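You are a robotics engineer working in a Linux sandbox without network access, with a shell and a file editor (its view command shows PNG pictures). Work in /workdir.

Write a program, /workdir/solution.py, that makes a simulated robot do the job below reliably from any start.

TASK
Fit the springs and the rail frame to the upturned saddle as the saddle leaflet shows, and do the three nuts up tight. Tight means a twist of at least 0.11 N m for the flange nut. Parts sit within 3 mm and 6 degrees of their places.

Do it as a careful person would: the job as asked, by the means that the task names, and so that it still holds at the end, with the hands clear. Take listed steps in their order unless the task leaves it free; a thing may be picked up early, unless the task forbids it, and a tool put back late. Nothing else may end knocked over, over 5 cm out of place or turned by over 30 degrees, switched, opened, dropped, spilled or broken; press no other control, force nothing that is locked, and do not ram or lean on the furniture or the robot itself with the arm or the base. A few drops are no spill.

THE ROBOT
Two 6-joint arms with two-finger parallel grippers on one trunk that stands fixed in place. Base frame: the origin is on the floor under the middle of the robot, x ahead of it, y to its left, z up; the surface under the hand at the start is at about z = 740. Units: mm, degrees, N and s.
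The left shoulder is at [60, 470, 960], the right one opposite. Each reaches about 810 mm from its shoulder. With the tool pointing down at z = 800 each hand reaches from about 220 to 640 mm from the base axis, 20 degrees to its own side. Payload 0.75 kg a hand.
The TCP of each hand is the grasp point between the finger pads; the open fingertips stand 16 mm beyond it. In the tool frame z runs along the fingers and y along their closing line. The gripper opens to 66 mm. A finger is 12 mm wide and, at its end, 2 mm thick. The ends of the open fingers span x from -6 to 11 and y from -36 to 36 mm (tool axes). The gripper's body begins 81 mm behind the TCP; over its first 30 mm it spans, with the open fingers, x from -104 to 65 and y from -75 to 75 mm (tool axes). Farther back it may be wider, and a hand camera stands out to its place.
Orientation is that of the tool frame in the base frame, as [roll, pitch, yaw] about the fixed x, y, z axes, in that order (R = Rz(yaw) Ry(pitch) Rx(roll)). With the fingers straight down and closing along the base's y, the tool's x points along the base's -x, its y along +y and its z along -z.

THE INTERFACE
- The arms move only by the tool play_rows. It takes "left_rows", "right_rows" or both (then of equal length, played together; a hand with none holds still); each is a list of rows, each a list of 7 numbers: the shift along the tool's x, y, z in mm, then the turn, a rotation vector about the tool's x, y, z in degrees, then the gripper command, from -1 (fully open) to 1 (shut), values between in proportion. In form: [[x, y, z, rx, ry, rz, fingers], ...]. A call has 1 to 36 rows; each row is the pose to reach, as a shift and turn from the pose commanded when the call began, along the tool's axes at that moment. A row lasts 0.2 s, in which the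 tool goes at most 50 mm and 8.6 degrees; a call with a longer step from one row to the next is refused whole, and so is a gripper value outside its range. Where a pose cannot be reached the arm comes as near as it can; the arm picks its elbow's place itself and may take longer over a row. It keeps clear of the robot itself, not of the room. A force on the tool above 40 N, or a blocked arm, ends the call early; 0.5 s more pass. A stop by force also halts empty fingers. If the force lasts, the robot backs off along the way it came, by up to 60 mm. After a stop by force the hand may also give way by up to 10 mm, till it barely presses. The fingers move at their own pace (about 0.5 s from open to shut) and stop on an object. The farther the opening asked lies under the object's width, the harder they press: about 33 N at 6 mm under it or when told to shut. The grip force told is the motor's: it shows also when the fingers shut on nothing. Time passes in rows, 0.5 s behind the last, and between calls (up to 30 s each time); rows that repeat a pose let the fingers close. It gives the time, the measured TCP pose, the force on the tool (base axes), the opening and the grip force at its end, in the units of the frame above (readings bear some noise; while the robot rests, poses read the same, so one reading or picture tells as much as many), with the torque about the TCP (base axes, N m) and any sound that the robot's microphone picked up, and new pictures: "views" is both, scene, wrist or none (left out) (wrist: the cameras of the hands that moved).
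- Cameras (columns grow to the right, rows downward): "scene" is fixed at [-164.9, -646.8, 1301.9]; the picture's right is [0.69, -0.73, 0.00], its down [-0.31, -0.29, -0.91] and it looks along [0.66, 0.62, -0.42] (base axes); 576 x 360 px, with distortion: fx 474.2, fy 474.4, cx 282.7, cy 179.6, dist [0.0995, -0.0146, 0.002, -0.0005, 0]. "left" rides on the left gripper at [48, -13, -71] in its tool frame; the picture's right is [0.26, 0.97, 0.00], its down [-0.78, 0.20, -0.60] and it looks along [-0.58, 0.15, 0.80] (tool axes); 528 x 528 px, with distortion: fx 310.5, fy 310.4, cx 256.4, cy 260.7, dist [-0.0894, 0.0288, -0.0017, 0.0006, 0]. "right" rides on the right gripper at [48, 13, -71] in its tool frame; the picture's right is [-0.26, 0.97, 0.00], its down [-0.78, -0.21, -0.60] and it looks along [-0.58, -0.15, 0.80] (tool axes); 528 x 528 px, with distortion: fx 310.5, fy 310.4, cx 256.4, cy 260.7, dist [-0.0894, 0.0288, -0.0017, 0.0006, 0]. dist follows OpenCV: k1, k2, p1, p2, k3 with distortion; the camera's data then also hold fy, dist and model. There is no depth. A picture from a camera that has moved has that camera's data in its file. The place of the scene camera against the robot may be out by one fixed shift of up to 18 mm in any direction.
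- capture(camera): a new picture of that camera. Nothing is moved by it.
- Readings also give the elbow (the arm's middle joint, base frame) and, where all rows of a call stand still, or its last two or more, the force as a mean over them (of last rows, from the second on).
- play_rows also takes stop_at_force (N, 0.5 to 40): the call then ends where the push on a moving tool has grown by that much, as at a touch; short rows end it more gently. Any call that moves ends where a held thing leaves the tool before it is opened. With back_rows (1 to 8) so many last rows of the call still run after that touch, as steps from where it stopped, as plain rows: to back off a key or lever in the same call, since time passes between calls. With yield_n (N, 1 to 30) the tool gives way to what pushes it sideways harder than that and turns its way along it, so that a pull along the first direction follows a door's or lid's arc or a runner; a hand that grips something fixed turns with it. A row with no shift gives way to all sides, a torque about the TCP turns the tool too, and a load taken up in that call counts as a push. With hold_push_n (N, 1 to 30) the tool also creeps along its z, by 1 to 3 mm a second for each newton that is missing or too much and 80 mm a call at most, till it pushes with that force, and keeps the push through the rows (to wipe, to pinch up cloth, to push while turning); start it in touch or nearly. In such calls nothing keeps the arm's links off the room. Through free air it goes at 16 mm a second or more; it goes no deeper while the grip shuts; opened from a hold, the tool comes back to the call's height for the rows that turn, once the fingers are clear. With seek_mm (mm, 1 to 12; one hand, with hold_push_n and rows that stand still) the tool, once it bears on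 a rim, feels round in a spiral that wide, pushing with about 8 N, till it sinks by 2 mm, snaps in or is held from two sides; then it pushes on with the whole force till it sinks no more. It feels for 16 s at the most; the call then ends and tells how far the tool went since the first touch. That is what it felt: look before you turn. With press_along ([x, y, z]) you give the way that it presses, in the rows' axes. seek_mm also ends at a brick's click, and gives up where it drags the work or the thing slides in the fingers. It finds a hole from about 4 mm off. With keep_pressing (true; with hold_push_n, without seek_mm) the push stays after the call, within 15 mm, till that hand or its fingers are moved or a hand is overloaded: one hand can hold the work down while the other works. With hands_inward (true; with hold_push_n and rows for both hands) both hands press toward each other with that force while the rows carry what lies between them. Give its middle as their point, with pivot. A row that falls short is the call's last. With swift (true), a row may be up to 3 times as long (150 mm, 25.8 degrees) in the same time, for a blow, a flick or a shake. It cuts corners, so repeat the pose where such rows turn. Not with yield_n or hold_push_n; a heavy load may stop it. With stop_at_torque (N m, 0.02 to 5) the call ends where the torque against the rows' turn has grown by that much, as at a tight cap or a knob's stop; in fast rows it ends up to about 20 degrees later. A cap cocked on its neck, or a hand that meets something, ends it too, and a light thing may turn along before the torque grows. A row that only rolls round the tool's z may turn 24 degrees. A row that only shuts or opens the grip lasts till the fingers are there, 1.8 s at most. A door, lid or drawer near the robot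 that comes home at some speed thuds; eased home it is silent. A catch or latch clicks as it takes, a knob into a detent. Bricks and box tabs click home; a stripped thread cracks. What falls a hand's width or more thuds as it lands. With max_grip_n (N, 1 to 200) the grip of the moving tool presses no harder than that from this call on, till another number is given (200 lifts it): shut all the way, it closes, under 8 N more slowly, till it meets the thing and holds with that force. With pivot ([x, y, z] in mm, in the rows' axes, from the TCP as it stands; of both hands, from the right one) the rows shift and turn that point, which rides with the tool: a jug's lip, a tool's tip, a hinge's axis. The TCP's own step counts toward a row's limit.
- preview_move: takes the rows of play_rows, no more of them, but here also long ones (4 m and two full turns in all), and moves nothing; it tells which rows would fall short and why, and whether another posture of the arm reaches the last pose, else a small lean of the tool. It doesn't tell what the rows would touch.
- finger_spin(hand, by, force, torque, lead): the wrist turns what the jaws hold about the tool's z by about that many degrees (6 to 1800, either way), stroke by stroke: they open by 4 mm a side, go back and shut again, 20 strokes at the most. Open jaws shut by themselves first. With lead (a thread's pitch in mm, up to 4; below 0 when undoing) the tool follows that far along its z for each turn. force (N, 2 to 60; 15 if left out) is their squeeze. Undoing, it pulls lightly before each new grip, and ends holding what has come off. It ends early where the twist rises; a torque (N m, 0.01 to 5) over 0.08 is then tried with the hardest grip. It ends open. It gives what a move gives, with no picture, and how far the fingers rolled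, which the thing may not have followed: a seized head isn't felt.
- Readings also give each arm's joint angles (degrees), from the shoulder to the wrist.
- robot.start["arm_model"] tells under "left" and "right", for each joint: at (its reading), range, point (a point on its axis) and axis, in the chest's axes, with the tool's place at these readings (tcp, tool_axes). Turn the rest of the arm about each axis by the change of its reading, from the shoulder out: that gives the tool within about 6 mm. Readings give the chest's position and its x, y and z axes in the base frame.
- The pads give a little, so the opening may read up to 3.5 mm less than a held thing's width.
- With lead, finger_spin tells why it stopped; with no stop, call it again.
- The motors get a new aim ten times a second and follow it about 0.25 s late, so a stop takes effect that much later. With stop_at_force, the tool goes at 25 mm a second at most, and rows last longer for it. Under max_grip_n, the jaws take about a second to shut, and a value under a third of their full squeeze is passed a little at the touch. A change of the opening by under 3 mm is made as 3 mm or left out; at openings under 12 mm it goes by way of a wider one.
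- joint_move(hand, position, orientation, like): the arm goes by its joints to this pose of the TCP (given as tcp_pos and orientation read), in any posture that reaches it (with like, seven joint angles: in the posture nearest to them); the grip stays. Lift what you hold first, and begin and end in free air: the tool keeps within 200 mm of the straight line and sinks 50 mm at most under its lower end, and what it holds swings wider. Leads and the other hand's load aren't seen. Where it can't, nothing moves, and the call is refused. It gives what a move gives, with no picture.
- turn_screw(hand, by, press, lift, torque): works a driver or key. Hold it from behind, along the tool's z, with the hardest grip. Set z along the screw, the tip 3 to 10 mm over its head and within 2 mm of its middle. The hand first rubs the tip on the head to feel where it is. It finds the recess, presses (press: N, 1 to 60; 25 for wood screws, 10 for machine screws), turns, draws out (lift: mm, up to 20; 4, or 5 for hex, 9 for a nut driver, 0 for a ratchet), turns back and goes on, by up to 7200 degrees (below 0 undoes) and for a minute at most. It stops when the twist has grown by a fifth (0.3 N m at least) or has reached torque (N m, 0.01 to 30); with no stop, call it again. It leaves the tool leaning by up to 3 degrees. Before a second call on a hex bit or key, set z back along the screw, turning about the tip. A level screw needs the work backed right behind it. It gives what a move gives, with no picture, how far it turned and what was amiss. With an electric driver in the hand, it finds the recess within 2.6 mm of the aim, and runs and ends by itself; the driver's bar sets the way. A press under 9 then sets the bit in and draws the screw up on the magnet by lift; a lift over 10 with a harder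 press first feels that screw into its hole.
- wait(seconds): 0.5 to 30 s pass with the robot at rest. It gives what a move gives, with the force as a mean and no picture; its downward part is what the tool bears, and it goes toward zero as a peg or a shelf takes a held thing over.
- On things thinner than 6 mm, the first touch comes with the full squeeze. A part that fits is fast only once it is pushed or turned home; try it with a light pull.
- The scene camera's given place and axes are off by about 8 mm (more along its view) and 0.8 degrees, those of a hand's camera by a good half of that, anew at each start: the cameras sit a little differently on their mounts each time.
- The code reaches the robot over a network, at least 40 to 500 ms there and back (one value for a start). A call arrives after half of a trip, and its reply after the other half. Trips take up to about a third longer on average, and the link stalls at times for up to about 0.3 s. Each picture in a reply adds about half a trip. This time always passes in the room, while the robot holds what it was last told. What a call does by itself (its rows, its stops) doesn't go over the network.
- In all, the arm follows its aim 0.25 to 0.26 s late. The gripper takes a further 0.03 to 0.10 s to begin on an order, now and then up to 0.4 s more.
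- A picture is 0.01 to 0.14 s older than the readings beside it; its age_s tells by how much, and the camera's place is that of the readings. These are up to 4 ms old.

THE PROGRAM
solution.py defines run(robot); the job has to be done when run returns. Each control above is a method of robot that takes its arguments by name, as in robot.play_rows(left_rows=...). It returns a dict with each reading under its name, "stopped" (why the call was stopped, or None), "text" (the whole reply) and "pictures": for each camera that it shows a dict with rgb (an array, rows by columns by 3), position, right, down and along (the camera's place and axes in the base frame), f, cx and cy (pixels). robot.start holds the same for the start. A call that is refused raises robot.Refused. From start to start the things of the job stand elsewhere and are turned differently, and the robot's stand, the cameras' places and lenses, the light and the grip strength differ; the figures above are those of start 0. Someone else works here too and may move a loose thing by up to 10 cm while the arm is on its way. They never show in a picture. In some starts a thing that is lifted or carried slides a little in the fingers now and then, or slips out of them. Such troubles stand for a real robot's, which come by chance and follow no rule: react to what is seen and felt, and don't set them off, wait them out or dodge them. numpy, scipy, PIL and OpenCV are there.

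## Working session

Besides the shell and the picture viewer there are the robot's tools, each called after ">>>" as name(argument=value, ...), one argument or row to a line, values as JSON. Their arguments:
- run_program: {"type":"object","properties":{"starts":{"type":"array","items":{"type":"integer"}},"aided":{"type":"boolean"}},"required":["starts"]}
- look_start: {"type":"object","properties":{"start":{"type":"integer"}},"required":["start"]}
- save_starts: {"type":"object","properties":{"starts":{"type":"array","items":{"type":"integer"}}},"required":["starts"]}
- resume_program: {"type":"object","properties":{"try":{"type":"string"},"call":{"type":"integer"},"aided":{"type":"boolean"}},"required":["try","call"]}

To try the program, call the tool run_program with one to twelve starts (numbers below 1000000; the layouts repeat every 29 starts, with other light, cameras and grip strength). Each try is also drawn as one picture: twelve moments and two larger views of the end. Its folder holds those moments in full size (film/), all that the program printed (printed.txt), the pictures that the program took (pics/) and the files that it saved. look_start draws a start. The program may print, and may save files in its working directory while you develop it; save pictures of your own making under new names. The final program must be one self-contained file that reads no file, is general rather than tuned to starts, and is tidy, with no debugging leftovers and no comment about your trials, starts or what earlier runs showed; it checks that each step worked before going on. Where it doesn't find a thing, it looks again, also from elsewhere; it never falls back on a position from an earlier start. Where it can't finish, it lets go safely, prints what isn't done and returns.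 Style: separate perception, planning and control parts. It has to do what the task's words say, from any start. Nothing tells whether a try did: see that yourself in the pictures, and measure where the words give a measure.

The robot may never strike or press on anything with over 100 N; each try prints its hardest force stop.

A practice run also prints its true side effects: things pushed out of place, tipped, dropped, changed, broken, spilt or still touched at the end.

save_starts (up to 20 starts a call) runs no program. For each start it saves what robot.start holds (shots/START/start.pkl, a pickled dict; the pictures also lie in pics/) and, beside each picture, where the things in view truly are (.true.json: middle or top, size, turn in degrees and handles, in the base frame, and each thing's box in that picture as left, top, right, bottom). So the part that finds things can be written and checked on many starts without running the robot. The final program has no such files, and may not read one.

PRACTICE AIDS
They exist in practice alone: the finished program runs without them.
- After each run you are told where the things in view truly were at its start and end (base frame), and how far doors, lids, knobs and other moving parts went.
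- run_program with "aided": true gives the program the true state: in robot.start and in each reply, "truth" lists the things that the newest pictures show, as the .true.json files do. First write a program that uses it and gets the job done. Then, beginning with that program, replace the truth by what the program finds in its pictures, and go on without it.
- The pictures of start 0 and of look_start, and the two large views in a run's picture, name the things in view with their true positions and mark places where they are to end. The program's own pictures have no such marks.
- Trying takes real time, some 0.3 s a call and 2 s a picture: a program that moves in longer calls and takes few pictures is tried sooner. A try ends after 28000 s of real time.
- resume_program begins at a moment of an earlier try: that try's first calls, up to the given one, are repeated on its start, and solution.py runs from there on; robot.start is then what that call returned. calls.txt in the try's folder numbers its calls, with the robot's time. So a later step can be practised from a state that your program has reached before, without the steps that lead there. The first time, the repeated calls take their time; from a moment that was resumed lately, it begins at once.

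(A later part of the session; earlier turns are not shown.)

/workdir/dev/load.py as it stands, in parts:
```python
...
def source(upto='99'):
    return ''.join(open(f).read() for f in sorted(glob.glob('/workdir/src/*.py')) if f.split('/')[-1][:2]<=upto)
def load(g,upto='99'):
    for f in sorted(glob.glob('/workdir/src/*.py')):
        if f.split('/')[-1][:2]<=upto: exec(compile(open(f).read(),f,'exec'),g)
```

```bash
cd /workdir && cat src/80_arm.py src/85_handling.py
```

```text
# ======================================================================================
# Control: one arm
# ======================================================================================


class Setback(Exception):
    """A step did not go as planned."""


def grip_for(opening):
    return float(np.clip(1 - 2 * opening / FULL_OPENING, -1, 1))


class Lag:
    """How far each joint stays behind its aim: by its sag, and by its friction while it moves."""

    SPREAD, SCATTER, MOST = 0.15, 0.2, 0.6

    def __init__(self):
        self.bias, self.doubt = np.zeros(6), np.full(6, self.SPREAD ** 2)
        self.borne, self.astray = np.zeros(6), False

    def sag(self, joints):
        upper, hand = np.cos(np.radians([joints[1], joints[1] + joints[2] + joints[4]]))
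        return self.bias - self.borne + (0, -0.4 - 1.1 * upper, -0.37, 0, -0.33 * hand, 0)

    @staticmethod
    def friction(joints):
        return np.array([0.1, 0.4 + 0.5 * np.cos(np.radians(joints[1])), 0.33, 0.09, 0.17, 0.07])

    def moved(self, change):
        """What was learnt holds near one posture only."""
        kept = np.exp(-length(change[:5]) / 80)
        self.bias, self.doubt = kept * self.bias, kept ** 2 * self.doubt + (1 - kept ** 2) * self.SPREAD ** 2

    def learn(self, aim, joints, heading):
        surprise, friction = aim - joints - self.sag(joints), self.friction(joints)
        surprise -= np.where(heading != 0, heading * friction, np.clip(surprise, -friction - 0.2, friction + 0.2))
        gain = self.doubt / (self.doubt + self.SCATTER ** 2)
        self.bias = np.clip(self.bias + gain * np.clip(surprise, -0.8, 0.8), -self.MOST, self.MOST)
        self.doubt = np.where(heading != 0, 1 - gain, 1) * self.doubt + 0.05 ** 2

    def taken_over(self, joints):
        """After a stop the robot takes the measured pose for its aim, and bears the sag by itself."""
        self.borne, self.astray = self.borne + self.sag(joints), True


class Arm:
    """Moves an arm to true poses on the board, in spite of its friction and its false readings."""

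    def __init__(self, robot, side, scene):
        self.robot, self.side, self.scene = robot, side, scene
        self.linkage, self.hand = Linkage(robot.start, side), HANDS[side]
        self.mount, self.finger_views, self.wood = MOUNTS[side], [], 0.4
        self.errors, self.oriented = ArmErrors(self.linkage, self.mount, np.eye(4)), False
        self.joints = self.linkage.solve(read_pose(robot.start, side))
        self.lag, self.grip, self.held, self.hold = Lag(), -1.0, None, None
        self.aim = self.joints + self.lag.sag(self.joints)
        self._read(robot.start)

    # ---- poses

    @property
    def tool(self):
        return self.tool_for(self.joints)

    @property
    def tip(self):
        return carry(self.tool, FINGERTIP)

    @property
    def shoulder(self):
        return carry(self.errors.base, self.linkage.shoulder)

    @property
    def twist(self):
        """The torque against a clockwise turn of the hand, in N m."""
        return -float(np.dot(self.reply[self.side + "_torque"], self.linkage.tool(self.joints)[:3, 2]))

    def tool_for(self, joints):
        return self.errors.camera(joints) @ inverse(self.mount)

    def joints_for(self, tool):
        return self.errors.joints_for(tool @ self.mount)

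    # ---- calls

    def _call(self, control, **arguments):
        try:
            self._read(getattr(self.robot, control)(**arguments))
        except self.robot.Refused as refusal:
            raise Setback(f"the {self.side} arm refused a move: {refusal}") from None

    def _read(self, reply):
        joints = self.linkage.solve(read_pose(reply, self.side))
        self.errors.moved(joints - self.joints)
        self.reply, self.joints = reply, joints
        self.opening = float(reply[self.side + "_opening"])

    def _play(self, aims, **options):
        """Sends joint aims as rows. Tells whether all were played."""
        origin = inverse(self.linkage.tool(self.aim))
        steps = [origin @ self.linkage.tool(aim) for aim in aims]
        rows = [[*map(float, step[:3, 3]), *map(float, rotvec_of(step)), self.grip] for step in steps]
        self._call("play_rows", **{self.side + "_rows": rows}, **options)
        whole = not self.reply["stopped"] and "out of reach" not in self.reply["text"]
        self.aim = np.array(aims[-1])
        if not whole:
            self.aim = self.joints.copy()
            self.lag.taken_over(self.joints)
        return whole

    def jump(self, tool):
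        """Goes by the joints through free air; after that the motors' aim is known exactly."""
        joints = self.joints_for(tool)
        aim = joints + Lag().sag(joints)
        target = self.linkage.tool(aim)
        angles = Rotation.from_matrix(target[:3, :3]).as_euler("xyz", degrees=True)
        self._call("joint_move", hand=self.side, position=target[:3, 3].tolist(), orientation=angles.tolist(),
                   like=[float(angle) for angle in self.reply[self.side + "_joint angles"]])
        self.lag, self.aim = Lag(), aim

    def follow(self, path, step=30.0, swing_step=6.2, opening=None, look=False, learn=True, **options):
        """Follows joint angles, leading each joint by its friction, and then lets the friction go slack.

        The fingers go to `opening` first. Tells whether the arm got to the end.
        """
        rows = paced(self.linkage, path, step, swing_step)
        self.lag.moved(rows[-1] - self.joints)
        heading, mark, aims = np.zeros(6), self.joints, []
        if opening is not None:
            self.grip, aims = grip_for(opening), [self.aim]
        for joints in rows:
            moving = np.abs(joints - mark) > 0.04
            heading, mark = np.where(moving, np.sign(joints - mark), heading), np.where(moving, joints, mark)
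            aims.append(joints + self.lag.sag(joints) + heading * self.lag.friction(joints))
        arrival = aims[-1]
        aims += [arrival, arrival, rows[-1] + self.lag.sag(rows[-1])]
        pieces = np.array_split(aims, 1 + (len(aims) - 1) // 36)
        for piece in pieces:
            views = {"views": "wrist"} if look and piece is pieces[-1] else {}
            if not self._play(piece, **views, **options):
                return False
        if learn:
            self.lag.learn(arrival, self.joints, heading)
        return True

    def _proceed(self, path, options):
        if not self.follow(path, **options):
            raise Setback(f"the {self.side} arm was stopped on its way")
        return self.see() if options.get("look") else None

    def go(self, tool, **options):
        """Goes along a straight line."""
        path = straight_path(self, self.tool, tool)
        if np.abs(path[-1] - path[0]).max() > 100:
            raise Setback(f"the {self.side} arm would have to swing round close to the work")
        return self._proceed(path, options)

    def travel(self, tool, margin=20.0, **options):
        """Goes to a pose over whatever is in the way."""
        return self._proceed(way_over(self, tool, self.scene.obstacles(), margin), options)

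    def rise(self, height, look=False):
        """Goes up into free air, and there regains a known aim if that was lost."""
        astray = self.lag.astray
        picture = self.go(within_reach(self, raised(self.tool, height)), step=12, learn=False, look=look and not astray)
        if astray:
            self.jump(self.tool)
        return self.look() if look and astray else picture

    def _joint_slopes(self, point):
        """For each joint, how far a point of the hand shifts per degree, and the joint's axis."""
        _, points, axes = self.linkage.chain(self.joints + self.errors.offset)
        points, axes = carry(self.errors.base, points), axes @ self.errors.base[:3, :3].T
        return np.radians(np.cross(axes, point - points)), axes

    def _move_joints(self, change, **options):
        return self._proceed([self.joints, self.joints + change], {"look": True, "learn": False, **options})

    def nudge(self, point, shift, twist=0.0):
        """Shifts a point of the hand a little sideways by the wrist alone, whose friction is least."""
        shifts, axes = self._joint_slopes(point)
        change = np.linalg.lstsq(np.c_[shifts[3:, :2], axes[3:, 2]].T, np.r_[shift[:2], twist], rcond=None)[0]
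        return self._move_joints(np.r_[0, 0, 0, np.clip(change, -3, 3)])

    def dip_way(self, point):
        """Where a point of the hand goes for each mm of a dip."""
        shift = self._joint_slopes(point)[0][1]
        return shift / -shift[2]

    def dip(self, point, depth):
        """Lowers a point of the hand by the shoulder alone, so that it keeps to one arc however the joint sticks."""
        return self._move_joints(np.eye(6)[1] * depth / -self._joint_slopes(point)[0][1, 2], step=3)

    def turn_on(self, change):
        """Moves the joints' aim on by a change, whatever holds them back."""
        return self._play([self.aim + change] * 2)

    def set_opening(self, opening):
        self.grip = grip_for(opening)
        self._play([self.aim])

    # ---- seeing

    def picture(self):
        """The picture of the last reply, at the pose that the readings suggest."""
        picture = Picture(self.reply["pictures"][self.side])
        if self.opening > 60 and self.held is None and len(self.finger_views) < 6:
            self.finger_views.append((copy.copy(picture), self.opening))
            self.mount = fit_mount(self.side, self.finger_views).pose
        picture.pose = self.errors.camera(self.joints)
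        picture.free = free_of_fingers(picture, self.mount, self.opening)
        return picture

    def see(self):
        """The picture of the last reply, placed by what it shows of the board."""
        picture, errors = self.picture(), self.errors
        fit = self.scene.locate_camera(picture, errors.spread(self.joints), self._held_before)
        if fit.count > 150 and fit.share < 0.36:
            errors = errors.doubting_base(10, 3)
            fit = self.scene.locate_camera(picture, errors.spread(self.joints), self._held_before)
            if fit.share < 0.45:
                self.oriented = False
                raise Setback("the board is not where it was")
        if fit.share >= 0.36 and fit.support > 25:
            self.errors, picture.pose = errors, fit.pose
            errors.learn(self.joints, fit)
            self.scene.follow_saddle(fit)
        self.scene.judge_wood(picture, self.wood)
        self.wood = picture.wood
        return picture

    def _held_before(self, camera):
        return [self.held.at(camera @ inverse(self.mount) @ self.hold)] if self.held else []

    def look(self, place=True):
        self._play([self.aim], views="wrist")
        return self.see() if place else None

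    def find_board(self):
        """Looks for the saddle in the last picture, with no knowledge of where the board is."""
        picture, best = self.picture(), None
        picture.pose = self.linkage.tool(self.joints) @ self.mount
        for _, saddle in saddle_guesses(picture):
            errors = ArmErrors(self.linkage, self.mount, self.scene.saddle.pose @ inverse(saddle)).doubting_base(10, 5)
            picture.pose = errors.camera(self.joints)
            fit = self.scene.locate_camera(picture, errors.spread(self.joints))
            if fit.share > 0.52 and fit.support > (best[0].support if best else 160):
                best = fit, errors
        if best:
            self.errors, self.oriented = best[1], True
            self.errors.learn(self.joints, best[0])


# ======================================================================================
# Control: taking a part and putting it in its place
# ======================================================================================


class Handling:
    """One arm's work on one part, along a planned move."""

    def __init__(self, move):
        self.move, self.arm, self.scene, self.part = move, move.arm, move.arm.scene, move.source.part
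        self.kind, self.width = self.part.kind, GRIPS[self.part.kind].width
        self.steady_hold, self.anchor, self.place = None, None, None
        self.aimed = move.source.where @ move.grip      # the tool's pose at the berth in hand

    # ---- taking

    def take(self):
        arm, part, grip = self.arm, self.part, self.move.grip
        part.pose = self.move.source.where
        arm.grip = -1.0
        self._resight(arm.travel(within_reach(arm, raised(part.pose @ grip, 55)), 25, look=True), 4.0)
        arm.grip = grip_for(self.width + Berth.SLACK)
        cover = part.surface()[0][:, 2].max() - carry(part.pose @ grip, FINGERTIP)[2]
        self._resight(arm.go(raised(part.pose @ grip, np.clip(cover + 5, 10, 18)), step=15, look=True), 1.5)
        target = part.pose @ grip
        for attempt in range(3):
            arm.go(target, step=8, learn=attempt == 0)
            if length((inverse(target) @ arm.tool)[:3, 3] * (0.8, 0.5, 1)) < 1.5:
                break
        arm.set_opening(0)
        self.scene.loose.remove(part)
        arm.held, arm.hold = part, inverse(arm.tool) @ part.pose
        arm.hold[1, 3] = inverse(grip)[1, 3]
        self.steady_hold = arm.hold
        self._check_grip()
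        self._find_in_hand(arm.rise(30, look=True))

    def _resight(self, picture, doubt):
        fit = self.scene.pin_down(self.part, [picture], doubt)
        standing_spring = not self.part.sharp and not self.part.lying
        if fit.share < (STANDING_SPRING_SHARE if standing_spring else self.kind.least_share):
            raise Setback(f"the {self.kind.name} is not where it was")
        if self.part.sharp or standing_spring or unit(fit.pose[:3, 3] - picture.eye)[2] < -0.75:
            self.part.pose = fit.pose

    @property
    def gripped(self):
        return self.arm.held is self.part and -4.5 < self.arm.opening - self.width < 3.0

    def _check_grip(self):
        if not self.gripped:
            raise Setback(f"the {self.kind.name} is not held rightly")

    def _find_in_hand(self, picture):
        """Measures how the part sits in the fingers, also if it has slid. Tells whether it was seen there."""
        arm = self.arm
        self._check_grip()
        tool = picture.pose @ inverse(arm.mount)
        where = tool @ nudged(arm.hold, 0.5 * twist_between(arm.hold, self.steady_hold))

        def fit_within(*sigmas, sinking=0.0):
            spread = np.kron(np.eye(2), tool[:3, :3]) * sigmas
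            spread[:3] += np.radians(np.cross(spread[3:].T, where[:3, 3] - carry(tool, FINGERTIP))).T
            return fit_body(self.part.at(where), [picture], self.scene.bodies(), np.c_[spread, sinking * np.eye(6)[2]])

        if self.part.sharp:
            near, wide = fit_within(1.0, 0.4, 1.0, 1.0, 2.5, 1.0), fit_within(3.0, 0.5, 3.0, 1.5, 8.0, 3.0)
        else:
            near, wide = (fit_within(0.3, 0.4, 0.3, 0.8, 0.3, 0.3, sinking=depth) for depth in (0.0, 3.0))
        if wide.share > max(near.share + 0.12, self.kind.least_share) and wide.support > near.support:
            arm.hold = self.steady_hold = inverse(tool) @ wide.pose
        elif near.share > 0.8 * self.kind.least_share:
            arm.hold = inverse(tool) @ near.pose
        return max(near.share, wide.share) > 0.7 * self.kind.least_share

    # ---- putting

    def put_on(self, step):
        """Puts the part on the saddle and lets go. Gives a picture of the place."""
        self._head_for(self.scene.saddle, self.move.goal, step.gates[0] - step.drop + 18)
        step.tried = True
        for gate in step.gates:
            self._thread(gate - step.drop)
        self._lower(4.0)
        self._let_go()
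        self.scene.saddle_touched()
        return self.arm.rise(35, look=True)

    def set_down(self, goal):
        """Stands the part on the board."""
        self._head_for(self.scene.board, goal, 40)
        self._align(9, 4.0)
        self._lower(1.0)
        self._let_go()
        self.scene.loose.append(self.part)
        self._resight(self.arm.rise(45, look=True), 2.0)

    def _head_for(self, anchor, goal, height):
        self.anchor, self.place = anchor, inverse(anchor.pose) @ goal
        self.place = pose(self.place[:3, 3], turn(swing(self.place[:3, 2], Z_AXIS) * (anchor is self.scene.saddle))
                          @ self.place[:3, :3])
        self.aimed = goal @ self.move.grip
        self.arm.travel(self._tool_for(height * Z_AXIS), 12)

    def _goal(self, shift):
        return shifted(self.anchor.pose @ self.place, shift)

    def _tool_for(self, shift):
        return within_reach(self.arm, self._goal(shift) @ inverse(self.arm.hold))

    @property
    def _where(self):
        return self.arm.tool @ self.arm.hold

    @property
    def _offset(self):
        """Of the held part from its place."""
        return self._where[:3, 3] - self._goal(0)[:3, 3]

    @property
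    def _height(self):
        """Over its place, of whichever eye of the held part is the last to get onto its stud."""
        eyes = np.array(EYES.get(self.kind, [(0, 0, 0)]), float)
        return float(np.max((carry(self._where, eyes) - carry(self._goal(0), eyes))[:, 2] + eyes[:, 2]))

    def _align(self, height, tolerance, line=lambda height: height * Z_AXIS):
        """Brings the part to about a height over its place, and there onto a line that leads to it."""
        arm = self.arm
        picture = arm.go(self._tool_for(line(height)), step=10, look=True)
        for tries_left in range(5, -1, -1):
            self._find_in_hand(picture)
            miss = twist_between(self._where, self._goal(line(self._offset[2])))
            twist = miss[5] if self.kind.period > 60 else 0.0
            posed = -2.5 < self._offset[2] - height < 4 and length(miss[3:5]) < 3
            if (posed and length(np.r_[miss[:2], twist]) < tolerance) or not tries_left:
                break
            if posed and length(miss[:2]) < 4:
                picture = arm.nudge(self._where[:3, 3], miss[:3], twist)
            else:
                picture = arm.go(self._tool_for(line(height)), step=10, look=True)
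        if length(miss[:2]) > tolerance + 3:
            raise Setback(f"the {self.kind.name} cannot be brought over its place")

    def _thread(self, gate):
        """Gets the part over what it meets at the height `gate`, trying round about if it does not go."""
        arm, ahead = self.arm, bearing(-self.arm.tool[:3, 0])
        tolerance, search, passed, play = (0.7, 1.1, 3.5, 4.5) if self.part.sharp else (1.2, 2.2, 2.3, 7.0)
        for aside in [np.zeros(3)] + [search * spin(2, ahead + angle)[:, 0] for angle in (0, 180, 60, 240, 120, 300)]:
            way = arm.dip_way(self._goal(gate * Z_AXIS)[:3, 3])
            self._align(gate + 4.5, tolerance, lambda height: aside + (gate - 1) * Z_AXIS + (gate - 1 - height) * way)
            seen = self._dip(self._height - gate + 9)
            if seen and -passed <= self._height - gate < -1.2:
                seen = self._dip(8)
            if seen and self._height < gate - passed and length(self._offset[:2]) < play:
                return
            arm.rise(gate + 8 - self._offset[2])
        raise Setback(f"the {self.kind.name} does not go onto its stud")

    def _dip(self, depth):
        self.scene.saddle_touched()
        return self._find_in_hand(self.arm.dip(self._where[:3, 3], depth))

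    def _lower(self, slack):
        """Lowers the part to its place, pushing a little more if it stops short."""
        for push in (0, 4):
            if self._offset[2] > slack * (0.5 if push == 0 else 1):
                self.scene.saddle_touched()
                self._find_in_hand(self.arm.go(self._tool_for(-push * Z_AXIS), step=6, learn=False, look=True))

    def _let_go(self):
        arm = self.arm
        self.part.pose = self._where
        arm.follow([arm.joints, arm.joints], learn=False)
        arm.set_opening(self.width + Berth.SLACK)
        arm.held = None
```

```bash
cd /workdir && cat src/87_nuts.py src/90_job.py; cat dev/load.py dev/dev_solution.py dev/hooks.py
```

```text
# ======================================================================================
# Control: running a nut down its stud and tightening it
# ======================================================================================


class Tightening:
    """Turns a nut in strokes about its stud, taking a fresh grip on its flats for each."""

    SEATED, FIRM, TIGHT = 0.13, 0.18, 0.25      # N m; a reading holds up to 0.1 of the wrist's own friction

    def __init__(self, strokes, nut):
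        self.strokes, self.nut, self.arm, self.scene = strokes, nut, strokes.arm, strokes.arm.scene
        tip = min(STUD_TIPS, key=lambda tip: length((tip - nut.place[:3, 3])[:2]))
        self.seat, self.aside, self.yaw = tip[2] - NUT_SEATS, np.zeros(3), strokes.first

    def run(self):
        self._approach()
        sweep, turned, misses = self.strokes.first - self.strokes.last, 0.0, 0
        while turned < 12 * 360 and misses < 6:
            start, careful = self.yaw, self._height < 1.3 * NUT_LEAD
            end = max(self.strokes.last, start - 120) if careful else self.strokes.last
            whole = self._stroke(end, 7.0 if careful else 9.0 + 0.035 * sweep)
            on_flats = NUT_FLATS - 1.5 < self.arm.opening < NUT_FLATS + 3.2
            turned += start - self.yaw
            if on_flats:
                self._nut_turned(start - self.yaw)
            else:
                misses += 1
                self._move_nut(1.5 if self.arm.opening > NUT_FLATS else -1.0, 0)
            if whole and on_flats:
                self._swing_back(look=careful or turned // 200 != (turned - start + self.yaw) // 200)
            else:
                self._withdraw()
                self._approach()
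                if not whole and self._tighten():
                    return self._check_height(self._withdraw(look=True))
                misses += not whole
        raise Setback("a flange nut does not come tight")

    # ---- where the nut is

    @property
    def _height(self):
        return self.nut.place[2, 3] - self.seat

    def _move_nut(self, rise, yaw):
        place = self.nut.place
        z = np.clip(place[2, 3] + rise, self.seat, self.seat + NUT_SEATS - NUT_SLIDES + 1)
        self.nut.place = flat_pose(*place[:2, 3], z, bearing(place[:3, 0]) + yaw)
        self.nut.pose = self.scene.saddle.pose @ self.nut.place

    def _nut_turned(self, angle):
        self._move_nut(-NUT_LEAD * angle / 360, self.yaw + 30 - bearing(self.nut.pose[:3, 0]))

    def _sight(self, picture, yaw_doubt):
        fit = fit_body(self.nut, [picture], self.scene.bodies(but=self.nut), np.diag([0.8, 0.8, 0.5, 0.5, 0.5, yaw_doubt]))
        if fit.share > 0.4:
            twist = twist_between(self.nut.pose, fit.pose)
            self.aside = 0.6 * twist[:3] * (1, 1, 0)
            self._move_nut(0, twist[5])

    def _check_height(self, picture):
        where = self.scene.find_on_saddle(self.nut, picture)
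        if where is not None and where[2, 3] - self.scene.saddle.pose[2, 3] - self.seat > 5.5:
            self._move_nut(where[2, 3] - self.nut.pose[2, 3] - 1.5, 0)
            raise Setback("a flange nut is stuck above its seat")

    def _first_flats(self):
        """The first yaw in the hand's swing at which the fingers lie on two flats."""
        first = self.strokes.first + self.strokes.SPARE
        return first - (first - bearing(self.nut.pose[:3, 0]) - 30) % 60

    # ---- moves

    def _tool(self, yaw, height=0.0):
        return pinch(self.nut.pose[:3, 3] + self.aside + (self.strokes.DEPTH + height) * Z_AXIS, yaw, self.strokes.pitch)

    def _arc(self, end, rise=0.0):
        shares = np.linspace(0, 1, 2 + int(abs(end - self.yaw) / 4))[1:]
        return [self.arm.joints] + [self.arm.joints_for(self._tool(self.yaw + share * (end - self.yaw), share * rise))
                                    for share in shares]

    def _approach(self):
        arm = self.arm
        arm.grip, self.yaw = grip_for(self.strokes.OPENING), self._first_flats()
        arm.travel(self._tool(self.yaw, 24), 8)
        self._sight(arm.go(self._tool(self.yaw, 11), step=8, look=True), 15.0)
        self.yaw = self._first_flats()
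        arm.go(self._tool(self.yaw), step=5)
        self._centre()

    def _centre(self):
        for _ in range(2):
            target = self._tool(self.yaw)
            if length((inverse(target) @ self.arm.tool)[:3, 3] * (1, 0.6, 1)) > 2.3:
                self.arm.go(target, step=5, learn=False)

    def _stroke(self, end, swing_step):
        """Grips and turns. Tells whether the nut gave way all along."""
        middle = (self.yaw + end) / 2
        whole = self.arm.follow(self._arc(end, -NUT_LEAD * (self.yaw - end) / 360), swing_step=swing_step, opening=0,
                                learn=False, swift=True, stop_at_torque=self.SEATED)
        self.yaw = middle + wrapped(bearing(-self.arm.tool[:3, 0]) - middle)
        self.scene.saddle_touched()
        return whole

    def _swing_back(self, look):
        start = self._first_flats()
        if not self.arm.follow(self._arc(start), swing_step=18, opening=self.strokes.OPENING, look=look, swift=True):
            raise Setback(f"the {self.arm.side} arm was stopped at a flange nut")
        self.yaw = start
        if look:
            self._sight(self.arm.see(), 3.0)
        self._centre()

    def _withdraw(self, look=False):
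        self.arm.set_opening(self.strokes.OPENING)
        return self.arm.rise(22, look)

    def _tighten(self):
        """Turns on by small steps, till the twist is high or the nut prises the fingers open. Tells whether it came to that."""
        arm, twists, openings = self.arm, [0.0], []
        arm.set_opening(0)
        self.scene.saddle_touched()
        while len(twists) < 20 and self.yaw > self.strokes.last - 6 and arm.opening > NUT_FLATS - 1.5:
            arm.turn_on(arm.joints_for(self._tool(self.yaw - 3)) - arm.joints_for(self._tool(self.yaw)))
            self.yaw -= 3
            twists.append(arm.twist)
            openings.append(arm.opening)
            steady = np.mean(twists[-2:])
            if steady > self.TIGHT or (steady > self.FIRM and arm.opening > min(openings) + 0.45):
                self._nut_turned(0)
                return True
            if len(twists) > 7 and np.mean(twists[-4:]) < 0.06:
                break
        self._nut_turned(3 * len(openings))
        self._withdraw()
        self._approach()
        return False


# ======================================================================================
# The job
# ======================================================================================


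class Job:
    PATIENCE = 8        # setbacks in one step
    OVERVIEWS = [(450, 40), (450, -80), (450, 160), (520, 0), (400, -40)]       # base frame
    SIGHTS = {"left": [(-120, 130), (70, 130), (70, 310), (-120, 330)],
              "right": [(-120, -60), (80, -40), (70, -240), (-100, -300)]}
    CLOSE_SIGHTS = [(x, y) for x, ys in ((-165, range(-360, 361, 144)), (-25, range(360, -361, -144)),
                                         (115, range(-360, 361, 144))) for y in ys]
    LOOKS = ((FRAME,), (LARGE_SPRING,), (LOWER_CUP, UPPER_CUP), (BRACE,), (NOSE_SPRING,), (NUT,))

    def __init__(self, robot):
        self.scene = Scene()
        self.arms = [Arm(robot, side, self.scene) for side in ("left", "right")]
        self.steps, self.slack_nuts = leaflet_steps(), []
        self.handling, self.surveyed, self.trouble = None, False, None

    def undone(self):
        return ([f"the {step.name} is not fitted" for step in self.steps]
                + [f"the {step.name} is not tight" for step, _ in self.slack_nuts])

    def run(self):
        setbacks = 0
        while self.undone() and setbacks < self.PATIENCE:
            try:
                if setbacks:
                    self.recover()
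                self.handling = None
                if self.steps:
                    self.fit_next(setbacks)
                else:
                    self.tighten_next(setbacks)
                setbacks = 0
            except (Setback, np.linalg.LinAlgError) as setback:
                print(f"Setback: {setback}.")
                setbacks, self.surveyed = setbacks + 1, False
                if self.handling:
                    self.scene.shunned.append((self.handling.arm, self.handling.aimed))
                    self.trouble = self.handling.arm, carry(self.handling.aimed, FINGERTIP) * (1, 1, 0)
        self.stand_clear()

    # ---- looking

    def orient(self, arm):
        """Finds the board from above, if the arm has lost it or not yet seen it."""
        if arm.oriented:
            return
        arm.errors = ArmErrors(arm.linkage, arm.mount, np.eye(4))
        known = [carry(inverse(other.errors.base), (-25, 20, 0))[:2] for other in self.arms if other.oriented]
        for index, (x, y) in enumerate(known + self.OVERVIEWS):
            tool = viewpoint(arm, np.array([x, y, TABLE_Z + 30]), 330, 20 * (index % 3))
            if tool is not None and not arm.oriented:
                arm.jump(tool)
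                arm.look(place=False)
                arm.find_board()
        if not arm.oriented:
            raise Setback("the saddle cannot be found")

    def survey(self, effort, known=()):
        """Finds the loose parts anew; looks closer, and from other sides, while one that is needed is missing."""
        pictures = []
        for arm in self.arms:
            self.make_room(arm)
            if not arm.oriented:
                self.orient(arm)
                pictures.append(arm.see())
            pictures += self.view(arm, [(x, y, 10) for x, y in self.SIGHTS[arm.side]], 300, 0)
            if effort and self.trouble and self.trouble[0] is arm:
                pictures += [picture for turn_by in (-35, 35) for picture in self.view(arm, [self.trouble[1]], 210, turn_by)]
        for arm, sign in zip(self.arms, (1, -1)):
            if self.discover(pictures, known):
                break
            self.make_room(arm)
            pictures = pictures[-14:] + self.view(arm, [(x, y, 10) for x, y in self.CLOSE_SIGHTS if sign * y > 0],
                                                  230, (30, -30, 0)[effort % 3])
        else:
            self.discover(pictures, known)
        doubtful = [part for part in self.scene.loose if part.doubtful]
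        if doubtful:
            self.discover(pictures + [picture for part in doubtful for picture in self.close_views(part.middle)], known)
        self.surveyed = True

    def close_views(self, point):
        """Pictures of a point from above and from two sides."""
        for arm in sorted(self.arms, key=lambda arm: length(arm.shoulder - point)):
            self.make_room(arm)
            pictures = [picture for turn_by, lean in ((-55, 15), (0, -5), (55, 15))
                        for picture in self.view(arm, [point], 190, turn_by, lean)]
            if pictures:
                break
        return pictures

    def view(self, arm, points, distance, turn_by=0.0, lean=-5.0):
        tools = [viewpoint(arm, np.array(point, float), distance, turn_by, lean) for point in points]
        balls, arm.grip = self.scene.obstacles(), -1.0
        return [arm.travel(tool, 15, look=True) for tool in tools
                if tool is not None and clearance(arm.hand, tool, (FULL_OPENING,), balls) > 12]

    def inspect(self, part):
        """Looks closely, from several sides, for a part that may be on the saddle. Gives its pose, or None."""
        where, top = None, carry(part.pose, part.kind.height * Z_AXIS)
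        arms = sorted(self.arms, key=lambda arm: length(arm.tip - top))
        for arm, (distance, turn_by) in itertools.product(arms, ((165, 0), (185, 45))):
            self.make_room(arm)
            self.orient(arm)
            for picture in self.view(arm, [top], distance, turn_by):
                seen = self.scene.find_on_saddle(part, picture)
                if seen is not None and sits(seen, part.pose):
                    return seen
                if seen is not None and seen[2, 3] > part.pose[2, 3] - 2:
                    where = seen
        return where

    def missing(self, kinds):
        return sum(step.kind in kinds for step in self.steps) - sum(part.kind in kinds for part in self.scene.loose)

    def discover(self, pictures, known):
        """Lists the loose parts that the pictures show. Tells whether all that are needed are among them."""
        self.scene.loose = list(known)
        for kinds in self.LOOKS:
            if self.missing(kinds) > 0:
                self.scene.discover(kinds, pictures, Scene.LOW, Scene.HIGH, self.missing(kinds))
        return all(self.missing([step.kind]) <= 0 for step in self.steps)

    # ---- working

    def fit_next(self, effort):
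        step, misplaced = self.steps[0], []
        if step.tried and effort:
            part = Part(step.kind, self.scene.saddle.pose @ step.place)
            part.pose = self.inspect(part)
            if self.accept(step, part):
                return
            misplaced = [] if part.pose is None else [part]
        if not self.surveyed or not any(part.kind is step.kind for part in self.scene.loose):
            self.survey(effort, misplaced)
        part, picture = self.bring(step, misplaced or [part for part in self.scene.loose if part.kind is step.kind])
        part.pose = shifted(part.pose, (self.scene.saddle.pose @ step.place - part.pose)[:3, 3])
        part.pose = self.scene.find_on_saddle(part, picture)
        if not self.accept(step, part):
            raise Setback(f"the {step.name} is not seen in its place")

    def bring(self, step, parts):
        """Puts one of the parts on the saddle, if need be by way of rests on the board. Gives it, and a picture of it."""
        for _ in range(4):
            place = raised(self.scene.saddle.pose @ step.place, step.drop)
            plan = plan_move(self.scene, self.arms, parts, place, step.gates[0] + 12)
            if plan is None:
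                raise Setback(f"the {step.kind.name} cannot be {'reached' if parts else 'found'}")
            move, direct = plan
            self.make_room(move.arm)
            self.handling = Handling(move)
            self.handling.take()
            if direct:
                return self.handling.part, self.handling.put_on(step)
            self.handling.set_down(move.goal)
        raise Setback(f"the {step.kind.name} cannot be brought to its place")

    def accept(self, step, part):
        """Counts the step as done if the part was seen in its place, and tells whether it was."""
        if part.pose is None or not sits(part.pose, self.scene.saddle.pose @ step.place):
            return False
        self.scene.add_fitted(part, step.place)
        self.steps.remove(step)
        if part.kind is NUT:
            self.slack_nuts.append((step, part))
        return True

    def tighten_next(self, effort):
        step, nut = self.slack_nuts[0]
        for arm in self.arms:
            if not arm.oriented:
                self.make_room(arm)
                self.orient(arm)
        if effort and self.inspect(nut) is None:
            self.scene.fitted.remove(nut)
            self.steps.append(self.slack_nuts.pop(0)[0])
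            raise Setback(f"the {step.name} is not there any more")
        strokes = Strokes(self.scene, self.arms, nut)
        if np.isinf(strokes.cost):
            raise Setback(f"the {step.name} cannot be reached")
        self.make_room(strokes.arm)
        Tightening(strokes, nut).run()
        self.slack_nuts.pop(0)

    # ---- keeping out of the way

    def park(self, arm):
        home = tool_at(np.array([300.0, 380.0 if arm.side == "left" else -380.0, 990.0]), 0)
        if length((arm.linkage.tool(arm.joints) - home)[:3, 3]) < 60:
            return
        if arm.oriented:
            arm.travel(arm.errors.base @ home, 25)
        else:
            arm.jump(arm.errors.base @ home)

    def make_room(self, arm):
        for other in self.arms:
            if other is not arm:
                self.park(other)

    def recover(self):
        """Frees both hands and lifts them clear of the work."""
        for arm in self.arms:
            if arm.held and self.handling.gripped:
                arm.rise(max(125 - (arm.tool @ arm.hold)[2, 3], 5))
                self.orient(arm)
                self.set_aside(arm)
            elif arm.held or arm.grip > 0.9:
                arm.held = None
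                arm.set_opening(min(arm.opening + 14, FULL_OPENING))
            if arm.lag.astray or arm.tip[2] < 135:
                arm.rise(max(135 - arm.tip[2], 10))

    def set_aside(self, arm):
        move = self.handling.move

        def cost(berth):
            return berth.leaving[self.arms.index(arm), move.family] + length((berth.where[:3, 3] - arm.tip)[:2]) / 150

        berths = [berth.examine(self.scene) for berth in sorted(rests(self.scene, self.arms, arm.held), key=cost)[:6]]
        self.handling.set_down(move.goal_at(min(berths + [move.source], key=cost)))

    def stand_clear(self):
        for _ in range(3):
            try:
                self.recover()
                for arm in self.arms:
                    self.park(arm)
                return
            except (Setback, np.linalg.LinAlgError) as setback:
                print(f"Setback: {setback}.")


def run(robot):
    job = Job(robot)
    job.run()
    undone = job.undone()
    print("Not done: " + "; ".join(undone) + "." if undone else "The saddle is assembled and its three nuts are tight.")
import glob,sys
def source(upto='99'):
    return ''.join(open(f).read() for f in sorted(glob.glob('/workdir/src/*.py')) if f.split('/')[-1][:2]<=upto)
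def load(g,upto='99'):
    for f in sorted(glob.glob('/workdir/src/*.py')):
        if f.split('/')[-1][:2]<=upto: exec(compile(open(f).read(),f,'exec'),g)
import sys; sys.path.insert(0,'/workdir/dev')
import load, hooks; load.load(globals())
open('source.py','w').write(load.source())
run_job=run
def run(robot): hooks.main(globals(),robot)
# dev-only logging
import pickle, os, time, sys, cv2, numpy as np
np.set_printoptions(precision=2,suppress=True,linewidth=220)
T0=time.time(); _out=None; _log=None; CALLS=[0]; LAST={}
_print=print
def print(*a):
    global _out
    if _out is None: _out=open('trace.txt','w',buffering=1)
    _print(*a,file=_out)
def log(**e):
    global _log
    if _log is None: _log=open('log.pkl','wb')
    pickle.dump(dict(e,call=CALLS[0]),_log); _log.flush()
def f(v,n=1): return '['+' '.join(f'{x:.{n}f}' for x in np.ravel(v))+']'
def _names(g):
    N={id(v):k for k,v in g.items() if isinstance(v,type) or type(v).__name__ in ('Kind','Hand')}
    for k,v in g.items():
        if type(v).__name__=='Kind': N[id(v.solids)]='solids:'+k
    for k,v in g['HANDS'].items(): N[id(v)]='hand:'+k
    return N
def checkpoint(g,robot,job):
    N=_names(g); N[id(robot)]='robot'
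    class P(pickle.Pickler):
        def persistent_id(s,o):
            if type(o).__name__ in ('Picture','Handling') or (isinstance(o,dict) and 'pictures' in o): return 'none'
            return N.get(id(o)) if not (isinstance(o,type) and o.__module__ in ('builtins','numpy')) else None
    P(open(f'ck_{CALLS[0]}.pkl','wb')).dump(job)
def restore(g,robot,path):
    class U(pickle.Unpickler):
        def persistent_load(s,k): return robot if k=='robot' else None if k=='none' else g[k[7:]].solids if k.startswith('solids:') else g['HANDS'][k[5:]] if k.startswith('hand:') else g[k]
    return U(open(path,'rb')).load()
class Counted:
    def __init__(s,r): s.r=r; s.start=r.start; s.Refused=r.Refused
    def __getattr__(s,k):
        fn=getattr(s.r,k)
        def call(**a):
            CALLS[0]+=1; r=fn(**a); LAST['t']=r.get('time',0)
            if r.get('truth'): LAST['truth']=r['truth']
            head=r['text'].split('time:')[0].strip().replace('\n',' ')
            extra=[l for l in r['text'].split('\n') if 'sound' in l.lower() or 'heard' in l.lower()]
            if r['stopped'] or extra or 'hold_push_n' in a or 'reach' in head: print(f'   c{CALLS[0]} TEXT',{k:v for k,v in a.items() if 'rows' not in k},r['stopped'],'|',head[:400],extra)
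            log(kind='call',control=k,args=a,reply={k:v for k,v in r.items() if k!='pictures'})
            return r
        return call
def wrap(cls,name,before=None,after=None):
    fn=getattr(cls,name)
    def w(s,*a,**k):
        if before: before(s,*a,**k)
        r=fn(s,*a,**k)
        if after: after(s,r,*a,**k)
        return r
    setattr(cls,name,w)
def install(g):
    Arm,Job,H,T=g['Arm'],g['Job'],g['Handling'],g['Tightening']; st={}; tb,inv=g['twist_between'],g['inverse']
    def head(): return f"c{CALLS[0]} t{LAST.get('t',0):.0f} rt{time.time()-T0:.0f}"
    def followed(s,ok,path,**o):
        r=s.reply; k=s.side; e=tb(s.tool_for(path[-1]),s.tool)
        print(f"  {k[0]} {head()} tip {f(s.tip)} err {f(e)} q {f(s.joints,0)} F {f(r[k+'_force'],0)} tw {s.twist:.2f} op {s.opening}"+('' if ok else ' STOPPED'))
    wrap(Arm,'follow',after=followed)
    wrap(Arm,'turn_on',after=lambda s,r,c: print(f"  turn_on {head()} tw {s.twist:.2f} op {s.opening} yaw {g['bearing'](-s.tool[:3,0]):.1f} F {f(s.reply[s.side+'_force'],0)}"))
    wrap(Arm,'set_opening',after=lambda s,r,o: print(f"  set_opening {o} {head()} -> {s.opening} gf {s.reply[s.side+'_grasp_force']}"))
    wrap(Arm,'jump',after=lambda s,r,o: print(f"  jump {s.side[0]} {head()} tip {f(s.tip)} err {f(tb(o,s.tool))}"))
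    wrap(g['Scene'],'locate_camera',after=lambda s,r,*a,**k: st.update(fit=r))
    def seen(s,q):
        ft=st['fit']; q.n=CALLS[0]; d=tb(ft.starts[0]@inv(s.mount),ft.pose@inv(s.mount))
        print(f"  see#{q.n} {s.side} share {ft.share:.2f} n {ft.count} d {f(d)} |u| {np.linalg.norm(ft.steps):.1f} sd {f(np.sqrt(np.diag(ft.covariance))[:3],2)} saddle {f(tb(g['SADDLE_ON_BOARD'],s.scene.saddle.pose)[[0,1,5]])}")
        log(kind='see',side=s.side,pose=q.pose,start=ft.starts[0],spread=ft.spread,share=ft.share,mount=s.mount,opening=s.opening,joints=s.joints,wood=q.wood,
            hold=s.hold,held=s.held.kind.name if s.held else None,saddle=s.scene.saddle.pose,parts=[(p.kind.name,p.pose,p in s.scene.fitted) for p in s.scene.loose+s.scene.fitted])
    wrap(Arm,'see',after=seen)
    fb=g['fit_body']
    def fit_body(body,pictures,others,spread):
        ft=fb(body,pictures,others,spread); chain=[sys._getframe(k).f_code.co_name for k in (1,2,3,4)]
        if 'discover' not in chain:
            name=[v.name for k,v in g.items() if type(v).__name__=='Kind' and v.solids is body.solids]
            print(f"    fit({chain[1]}) #{getattr(pictures[0],'n','?')} share {ft.share:.2f} n {ft.count} d {f(tb(body.pose,ft.pose))} at {f(ft.pose[:3,3])} tilt {f(ft.pose[:2,2]*57.3)}")
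            log(kind='fit',n=getattr(pictures[0],'n',None),pose=ft.pose,start=body.pose,name=name,share=ft.share,by=chain[1])
        return ft
    g['fit_body']=fit_body
    wrap(g['Scene'],'find_on_saddle',after=lambda s,r,p,q: print('  ON SADDLE',p.kind.name,None if r is None else f(tb(p.pose,r))))
    def found(s,r,*a,**k):
        for p in r: print('  FOUND',p.kind.name,f(p.pose[:3,3]),f(g['rotvec_of'](p.pose),0))
    wrap(g['Scene'],'discover',after=found)
    def step(name):
        def before(s,*a):
            print(f'STEP {name}',s.steps[0].name if s.steps else len(s.slack_nuts),head()); checkpoint(g,s.arms[0].robot,s)
        return before
    wrap(Job,'fit_next',before=step('fit')); wrap(Job,'tighten_next',before=step('tighten'))
    for n in ('survey','inspect','recover','stand_clear'): wrap(Job,n,before=lambda s,*a,n=n: print('JOB',n,head()))
    def planned(s,r,m):
        w=m.source.arms.index(m.arm); A,B=m.source.where@m.grip,m.goal@m.grip; ab=g['angle_between']; Z=g['Z_AXIS']
        print(f"PLAN {s.kind.name} {m.arm.side} cost {m.source.taking[w,m.family]:.1f}+{m.target.leaving[w,m.family]:.1f} pitch {ab(A[:3,2],-Z):.0f}->{ab(B[:3,2],-Z):.0f} yaw {g['bearing'](-A[:3,0]):.0f}->{g['bearing'](-B[:3,0]):.0f} from {f(m.source.where[:3,3])} to {f(m.goal[:3,3])}")
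    wrap(H,'__init__',after=planned)
    def held(s,r,*a):
        if s.place is not None: print(f"    IN HAND {r} hold {f(tb(inv(s.move.grip),s.arm.hold))} miss {f(tb(s.arm.tool@s.arm.hold,s._goal(0)))}")
        else: print(f"    IN HAND hold {f(tb(inv(s.move.grip),s.arm.hold))}")
    wrap(H,'_find_in_hand',after=held)
    for n in ("_align","_thread","_dip","_lower","_let_go"): wrap(H,n,before=lambda s,*a,n=n: print(" ",n,[round(float(x),1) for x in a[:2]]))
    wrap(T,'__init__',after=lambda s,r,k,n: print(f'STROKES {k.arm.side} pitch {k.pitch} {k.first:.0f}..{k.last:.0f} cost {k.cost:.1f} nut {f(n.place[:3,3])}'))
    wrap(T,'_stroke',after=lambda s,r,*a: print(f'  STROKE whole {r} yaw {s.yaw:.0f} height {s._height:.2f} aside {f(s.aside[:2])}'))
    wrap(T,'_tighten',before=lambda s: print('  TIGHTEN'),after=lambda s,r: print('  TIGHT',r))
    def say(*a): print('SAY',head(),*a); _print(f'c{CALLS[0]}',*a)
    g['print']=say
def main(g,robot):
    install(g); R=Counted(robot)
    try:
        if robot.start.get('time',0)>0:
            path=open('/workdir/tmp/resume.txt').read().strip(); CALLS[0]=int(path.split('ck_')[1].split('.')[0])
            job=restore(g,R,path)
            for A in job.arms: A.reply=robot.start; A.finger_views=[None]*6
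            if os.path.exists('/workdir/tmp/resume.py'): exec(open('/workdir/tmp/resume.py').read(),g,dict(job=job))
            job.run(); _print('undone',job.undone())
        else: g['run_job'](R)
    finally: _print('real time %.0f'%(time.time()-T0))
```

```bash
cd /workdir && cat > dev/build.sh <<'E'
#!/bin/bash
cd /workdir && python3 -c "
import sys; sys.path.insert(0,'dev'); import load
open('solution.py','w').write(load.source())"
python3 -m pyflakes solution.py 2>/dev/null; wc -l solution.py
E
chmod +x dev/build.sh; dev/build.sh; python3 -c "import solution"
```

```text
2451 solution.py
```

>>> run_program(
  starts=[145,153],
)

```text
start 145: the program ran to its end; ended at 1157 s after 394 calls; force stops 0; side effects: none; picture: runs/026_start145/film.png
truly, at the start (base frame, mm): spring cup middle [385.0, 200.0, 761.0], turned -90.0 degrees; spring cup middle [385.0, 340.0, 757.0], turned -90.0 degrees; large coil spring middle [301.0, 238.0, 770.0], turned 24.0 degrees; spring cup middle [460.0, 200.0, 761.0], turned -90.0 degrees; spring cup middle [460.0, 340.0, 757.0], turned -90.0 degrees; large coil spring middle [596.0, 147.0, 779.0], turned -131.0 degrees; small nose spring middle [609.0, -37.0, 769.0], turned -138.0 degrees; rail frame middle [400.0, -257.0, 764.0], turned 131.0 degrees; cross brace middle [550.0, 295.0, 760.0], turned -90.0 degrees; flange nut middle [555.0, -167.0, 762.0], turned -90.0 degrees; flange nut middle [555.0, -229.0, 762.0], turned -90.0 degrees; flange nut middle [555.0, -291.0, 762.0], turned -90.0 degrees; saddle top middle [455.0, 15.0, 805.0], turned -90.0 degrees; saddle board middle [480.0, 10.0, 764.0], turned -90.0 degrees
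truly, at the end (base frame, mm): spring cup middle [392.0, 90.0, 776.0], turned -75.0 degrees; spring cup middle [512.0, 90.0, 833.0], turned 165.0 degrees; large coil spring middle [512.0, 90.0, 805.0], turned -48.0 degrees; spring cup middle [512.0, 90.0, 776.0], turned 0.0 degrees; spring cup middle [392.0, 90.0, 833.0], turned -120.0 degrees; large coil spring middle [392.0, 91.0, 805.0], turned -147.0 degrees; small nose spring middle [452.0, -79.0, 792.0], turned -180.0 degrees; rail frame middle [452.0, 5.0, 837.0], turned -90.0 degrees; cross brace middle [452.0, 91.0, 843.0], turned 180.0 degrees; flange nut middle [512.0, 90.0, 851.0], turned 140.0 degrees; flange nut middle [452.0, -80.0, 821.0], turned -127.0 degrees; flange nut middle [392.0, 90.0, 851.0], turned -94.0 degrees; cage nut middle [590.0, -515.0, 761.0], turned -90.0 degrees; cage nut middle [590.0, -580.0, 761.0], turned -90.0 degrees; saddle top middle [452.0, 15.0, 805.0], turned -90.0 degrees
Setback: the left arm was stopped on its way.
The saddle is assembled and its three nuts are tight.

start 153: the program ran to its end; ended at 1656 s after 598 calls; force stops 0; side effects: none; picture: runs/026_start153/film.png
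truly, at the start (base frame, mm): spring cup middle [385.0, 200.0, 761.0], turned -90.0 degrees; spring cup middle [385.0, 340.0, 757.0], turned -90.0 degrees; large coil spring middle [468.0, 401.0, 770.0], turned -83.0 degrees; spring cup middle [460.0, 200.0, 761.0], turned -90.0 degrees; spring cup middle [460.0, 340.0, 757.0], turned -90.0 degrees; large coil spring middle [605.0, 304.0, 779.0], turned 117.0 degrees; small nose spring middle [611.0, 71.0, 769.0], turned -168.0 degrees; rail frame middle [361.0, -266.0, 763.0], turned 84.0 degrees; cross brace middle [550.0, 295.0, 760.0], turned -90.0 degrees; flange nut middle [555.0, -167.0, 762.0], turned -90.0 degrees; flange nut middle [555.0, -229.0, 762.0], turned -90.0 degrees; flange nut middle [555.0, -291.0, 762.0], turned -90.0 degrees; saddle top middle [455.0, 15.0, 805.0], turned -90.0 degrees; saddle board middle [480.0, 10.0, 764.0], turned -90.0 degrees
truly, at the end (base frame, mm): spring cup middle [393.0, 92.0, 776.0], turned -75.0 degrees; spring cup middle [393.0, 92.0, 833.0], turned -135.0 degrees; large coil spring middle [512.0, 92.0, 805.0], turned -82.0 degrees; spring cup middle [513.0, 91.0, 833.0], turned -76.0 degrees; large coil spring middle [394.0, 92.0, 805.0], turned 64.0 degrees; small nose spring middle [452.0, -78.0, 792.0], turned -178.0 degrees; rail frame middle [452.0, 6.0, 837.0], turned -90.0 degrees; cross brace middle [453.0, 93.0, 843.0], turned 0.0 degrees; flange nut middle [393.0, 92.0, 851.0], turned 161.0 degrees; flange nut middle [513.0, 91.0, 851.0], turned 157.0 degrees; flange nut middle [452.0, -78.0, 821.0], turned -78.0 degrees; cage nut middle [590.0, -515.0, 761.0], turned -90.0 degrees; saddle top middle [453.0, 16.0, 805.0], turned -90.0 degrees
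Setback: the large spring does not go onto its stud.
Setback: the large spring cannot be brought over its place.
Setback: the large spring is not where it was.
Setback: a flange nut does not come tight.
The saddle is assembled and its three nuts are tight.
```

```bash
cd /workdir && cp solution.py old/solution_026.py && cp dev/dev_solution.py solution.py
```

```text
(no output)
```

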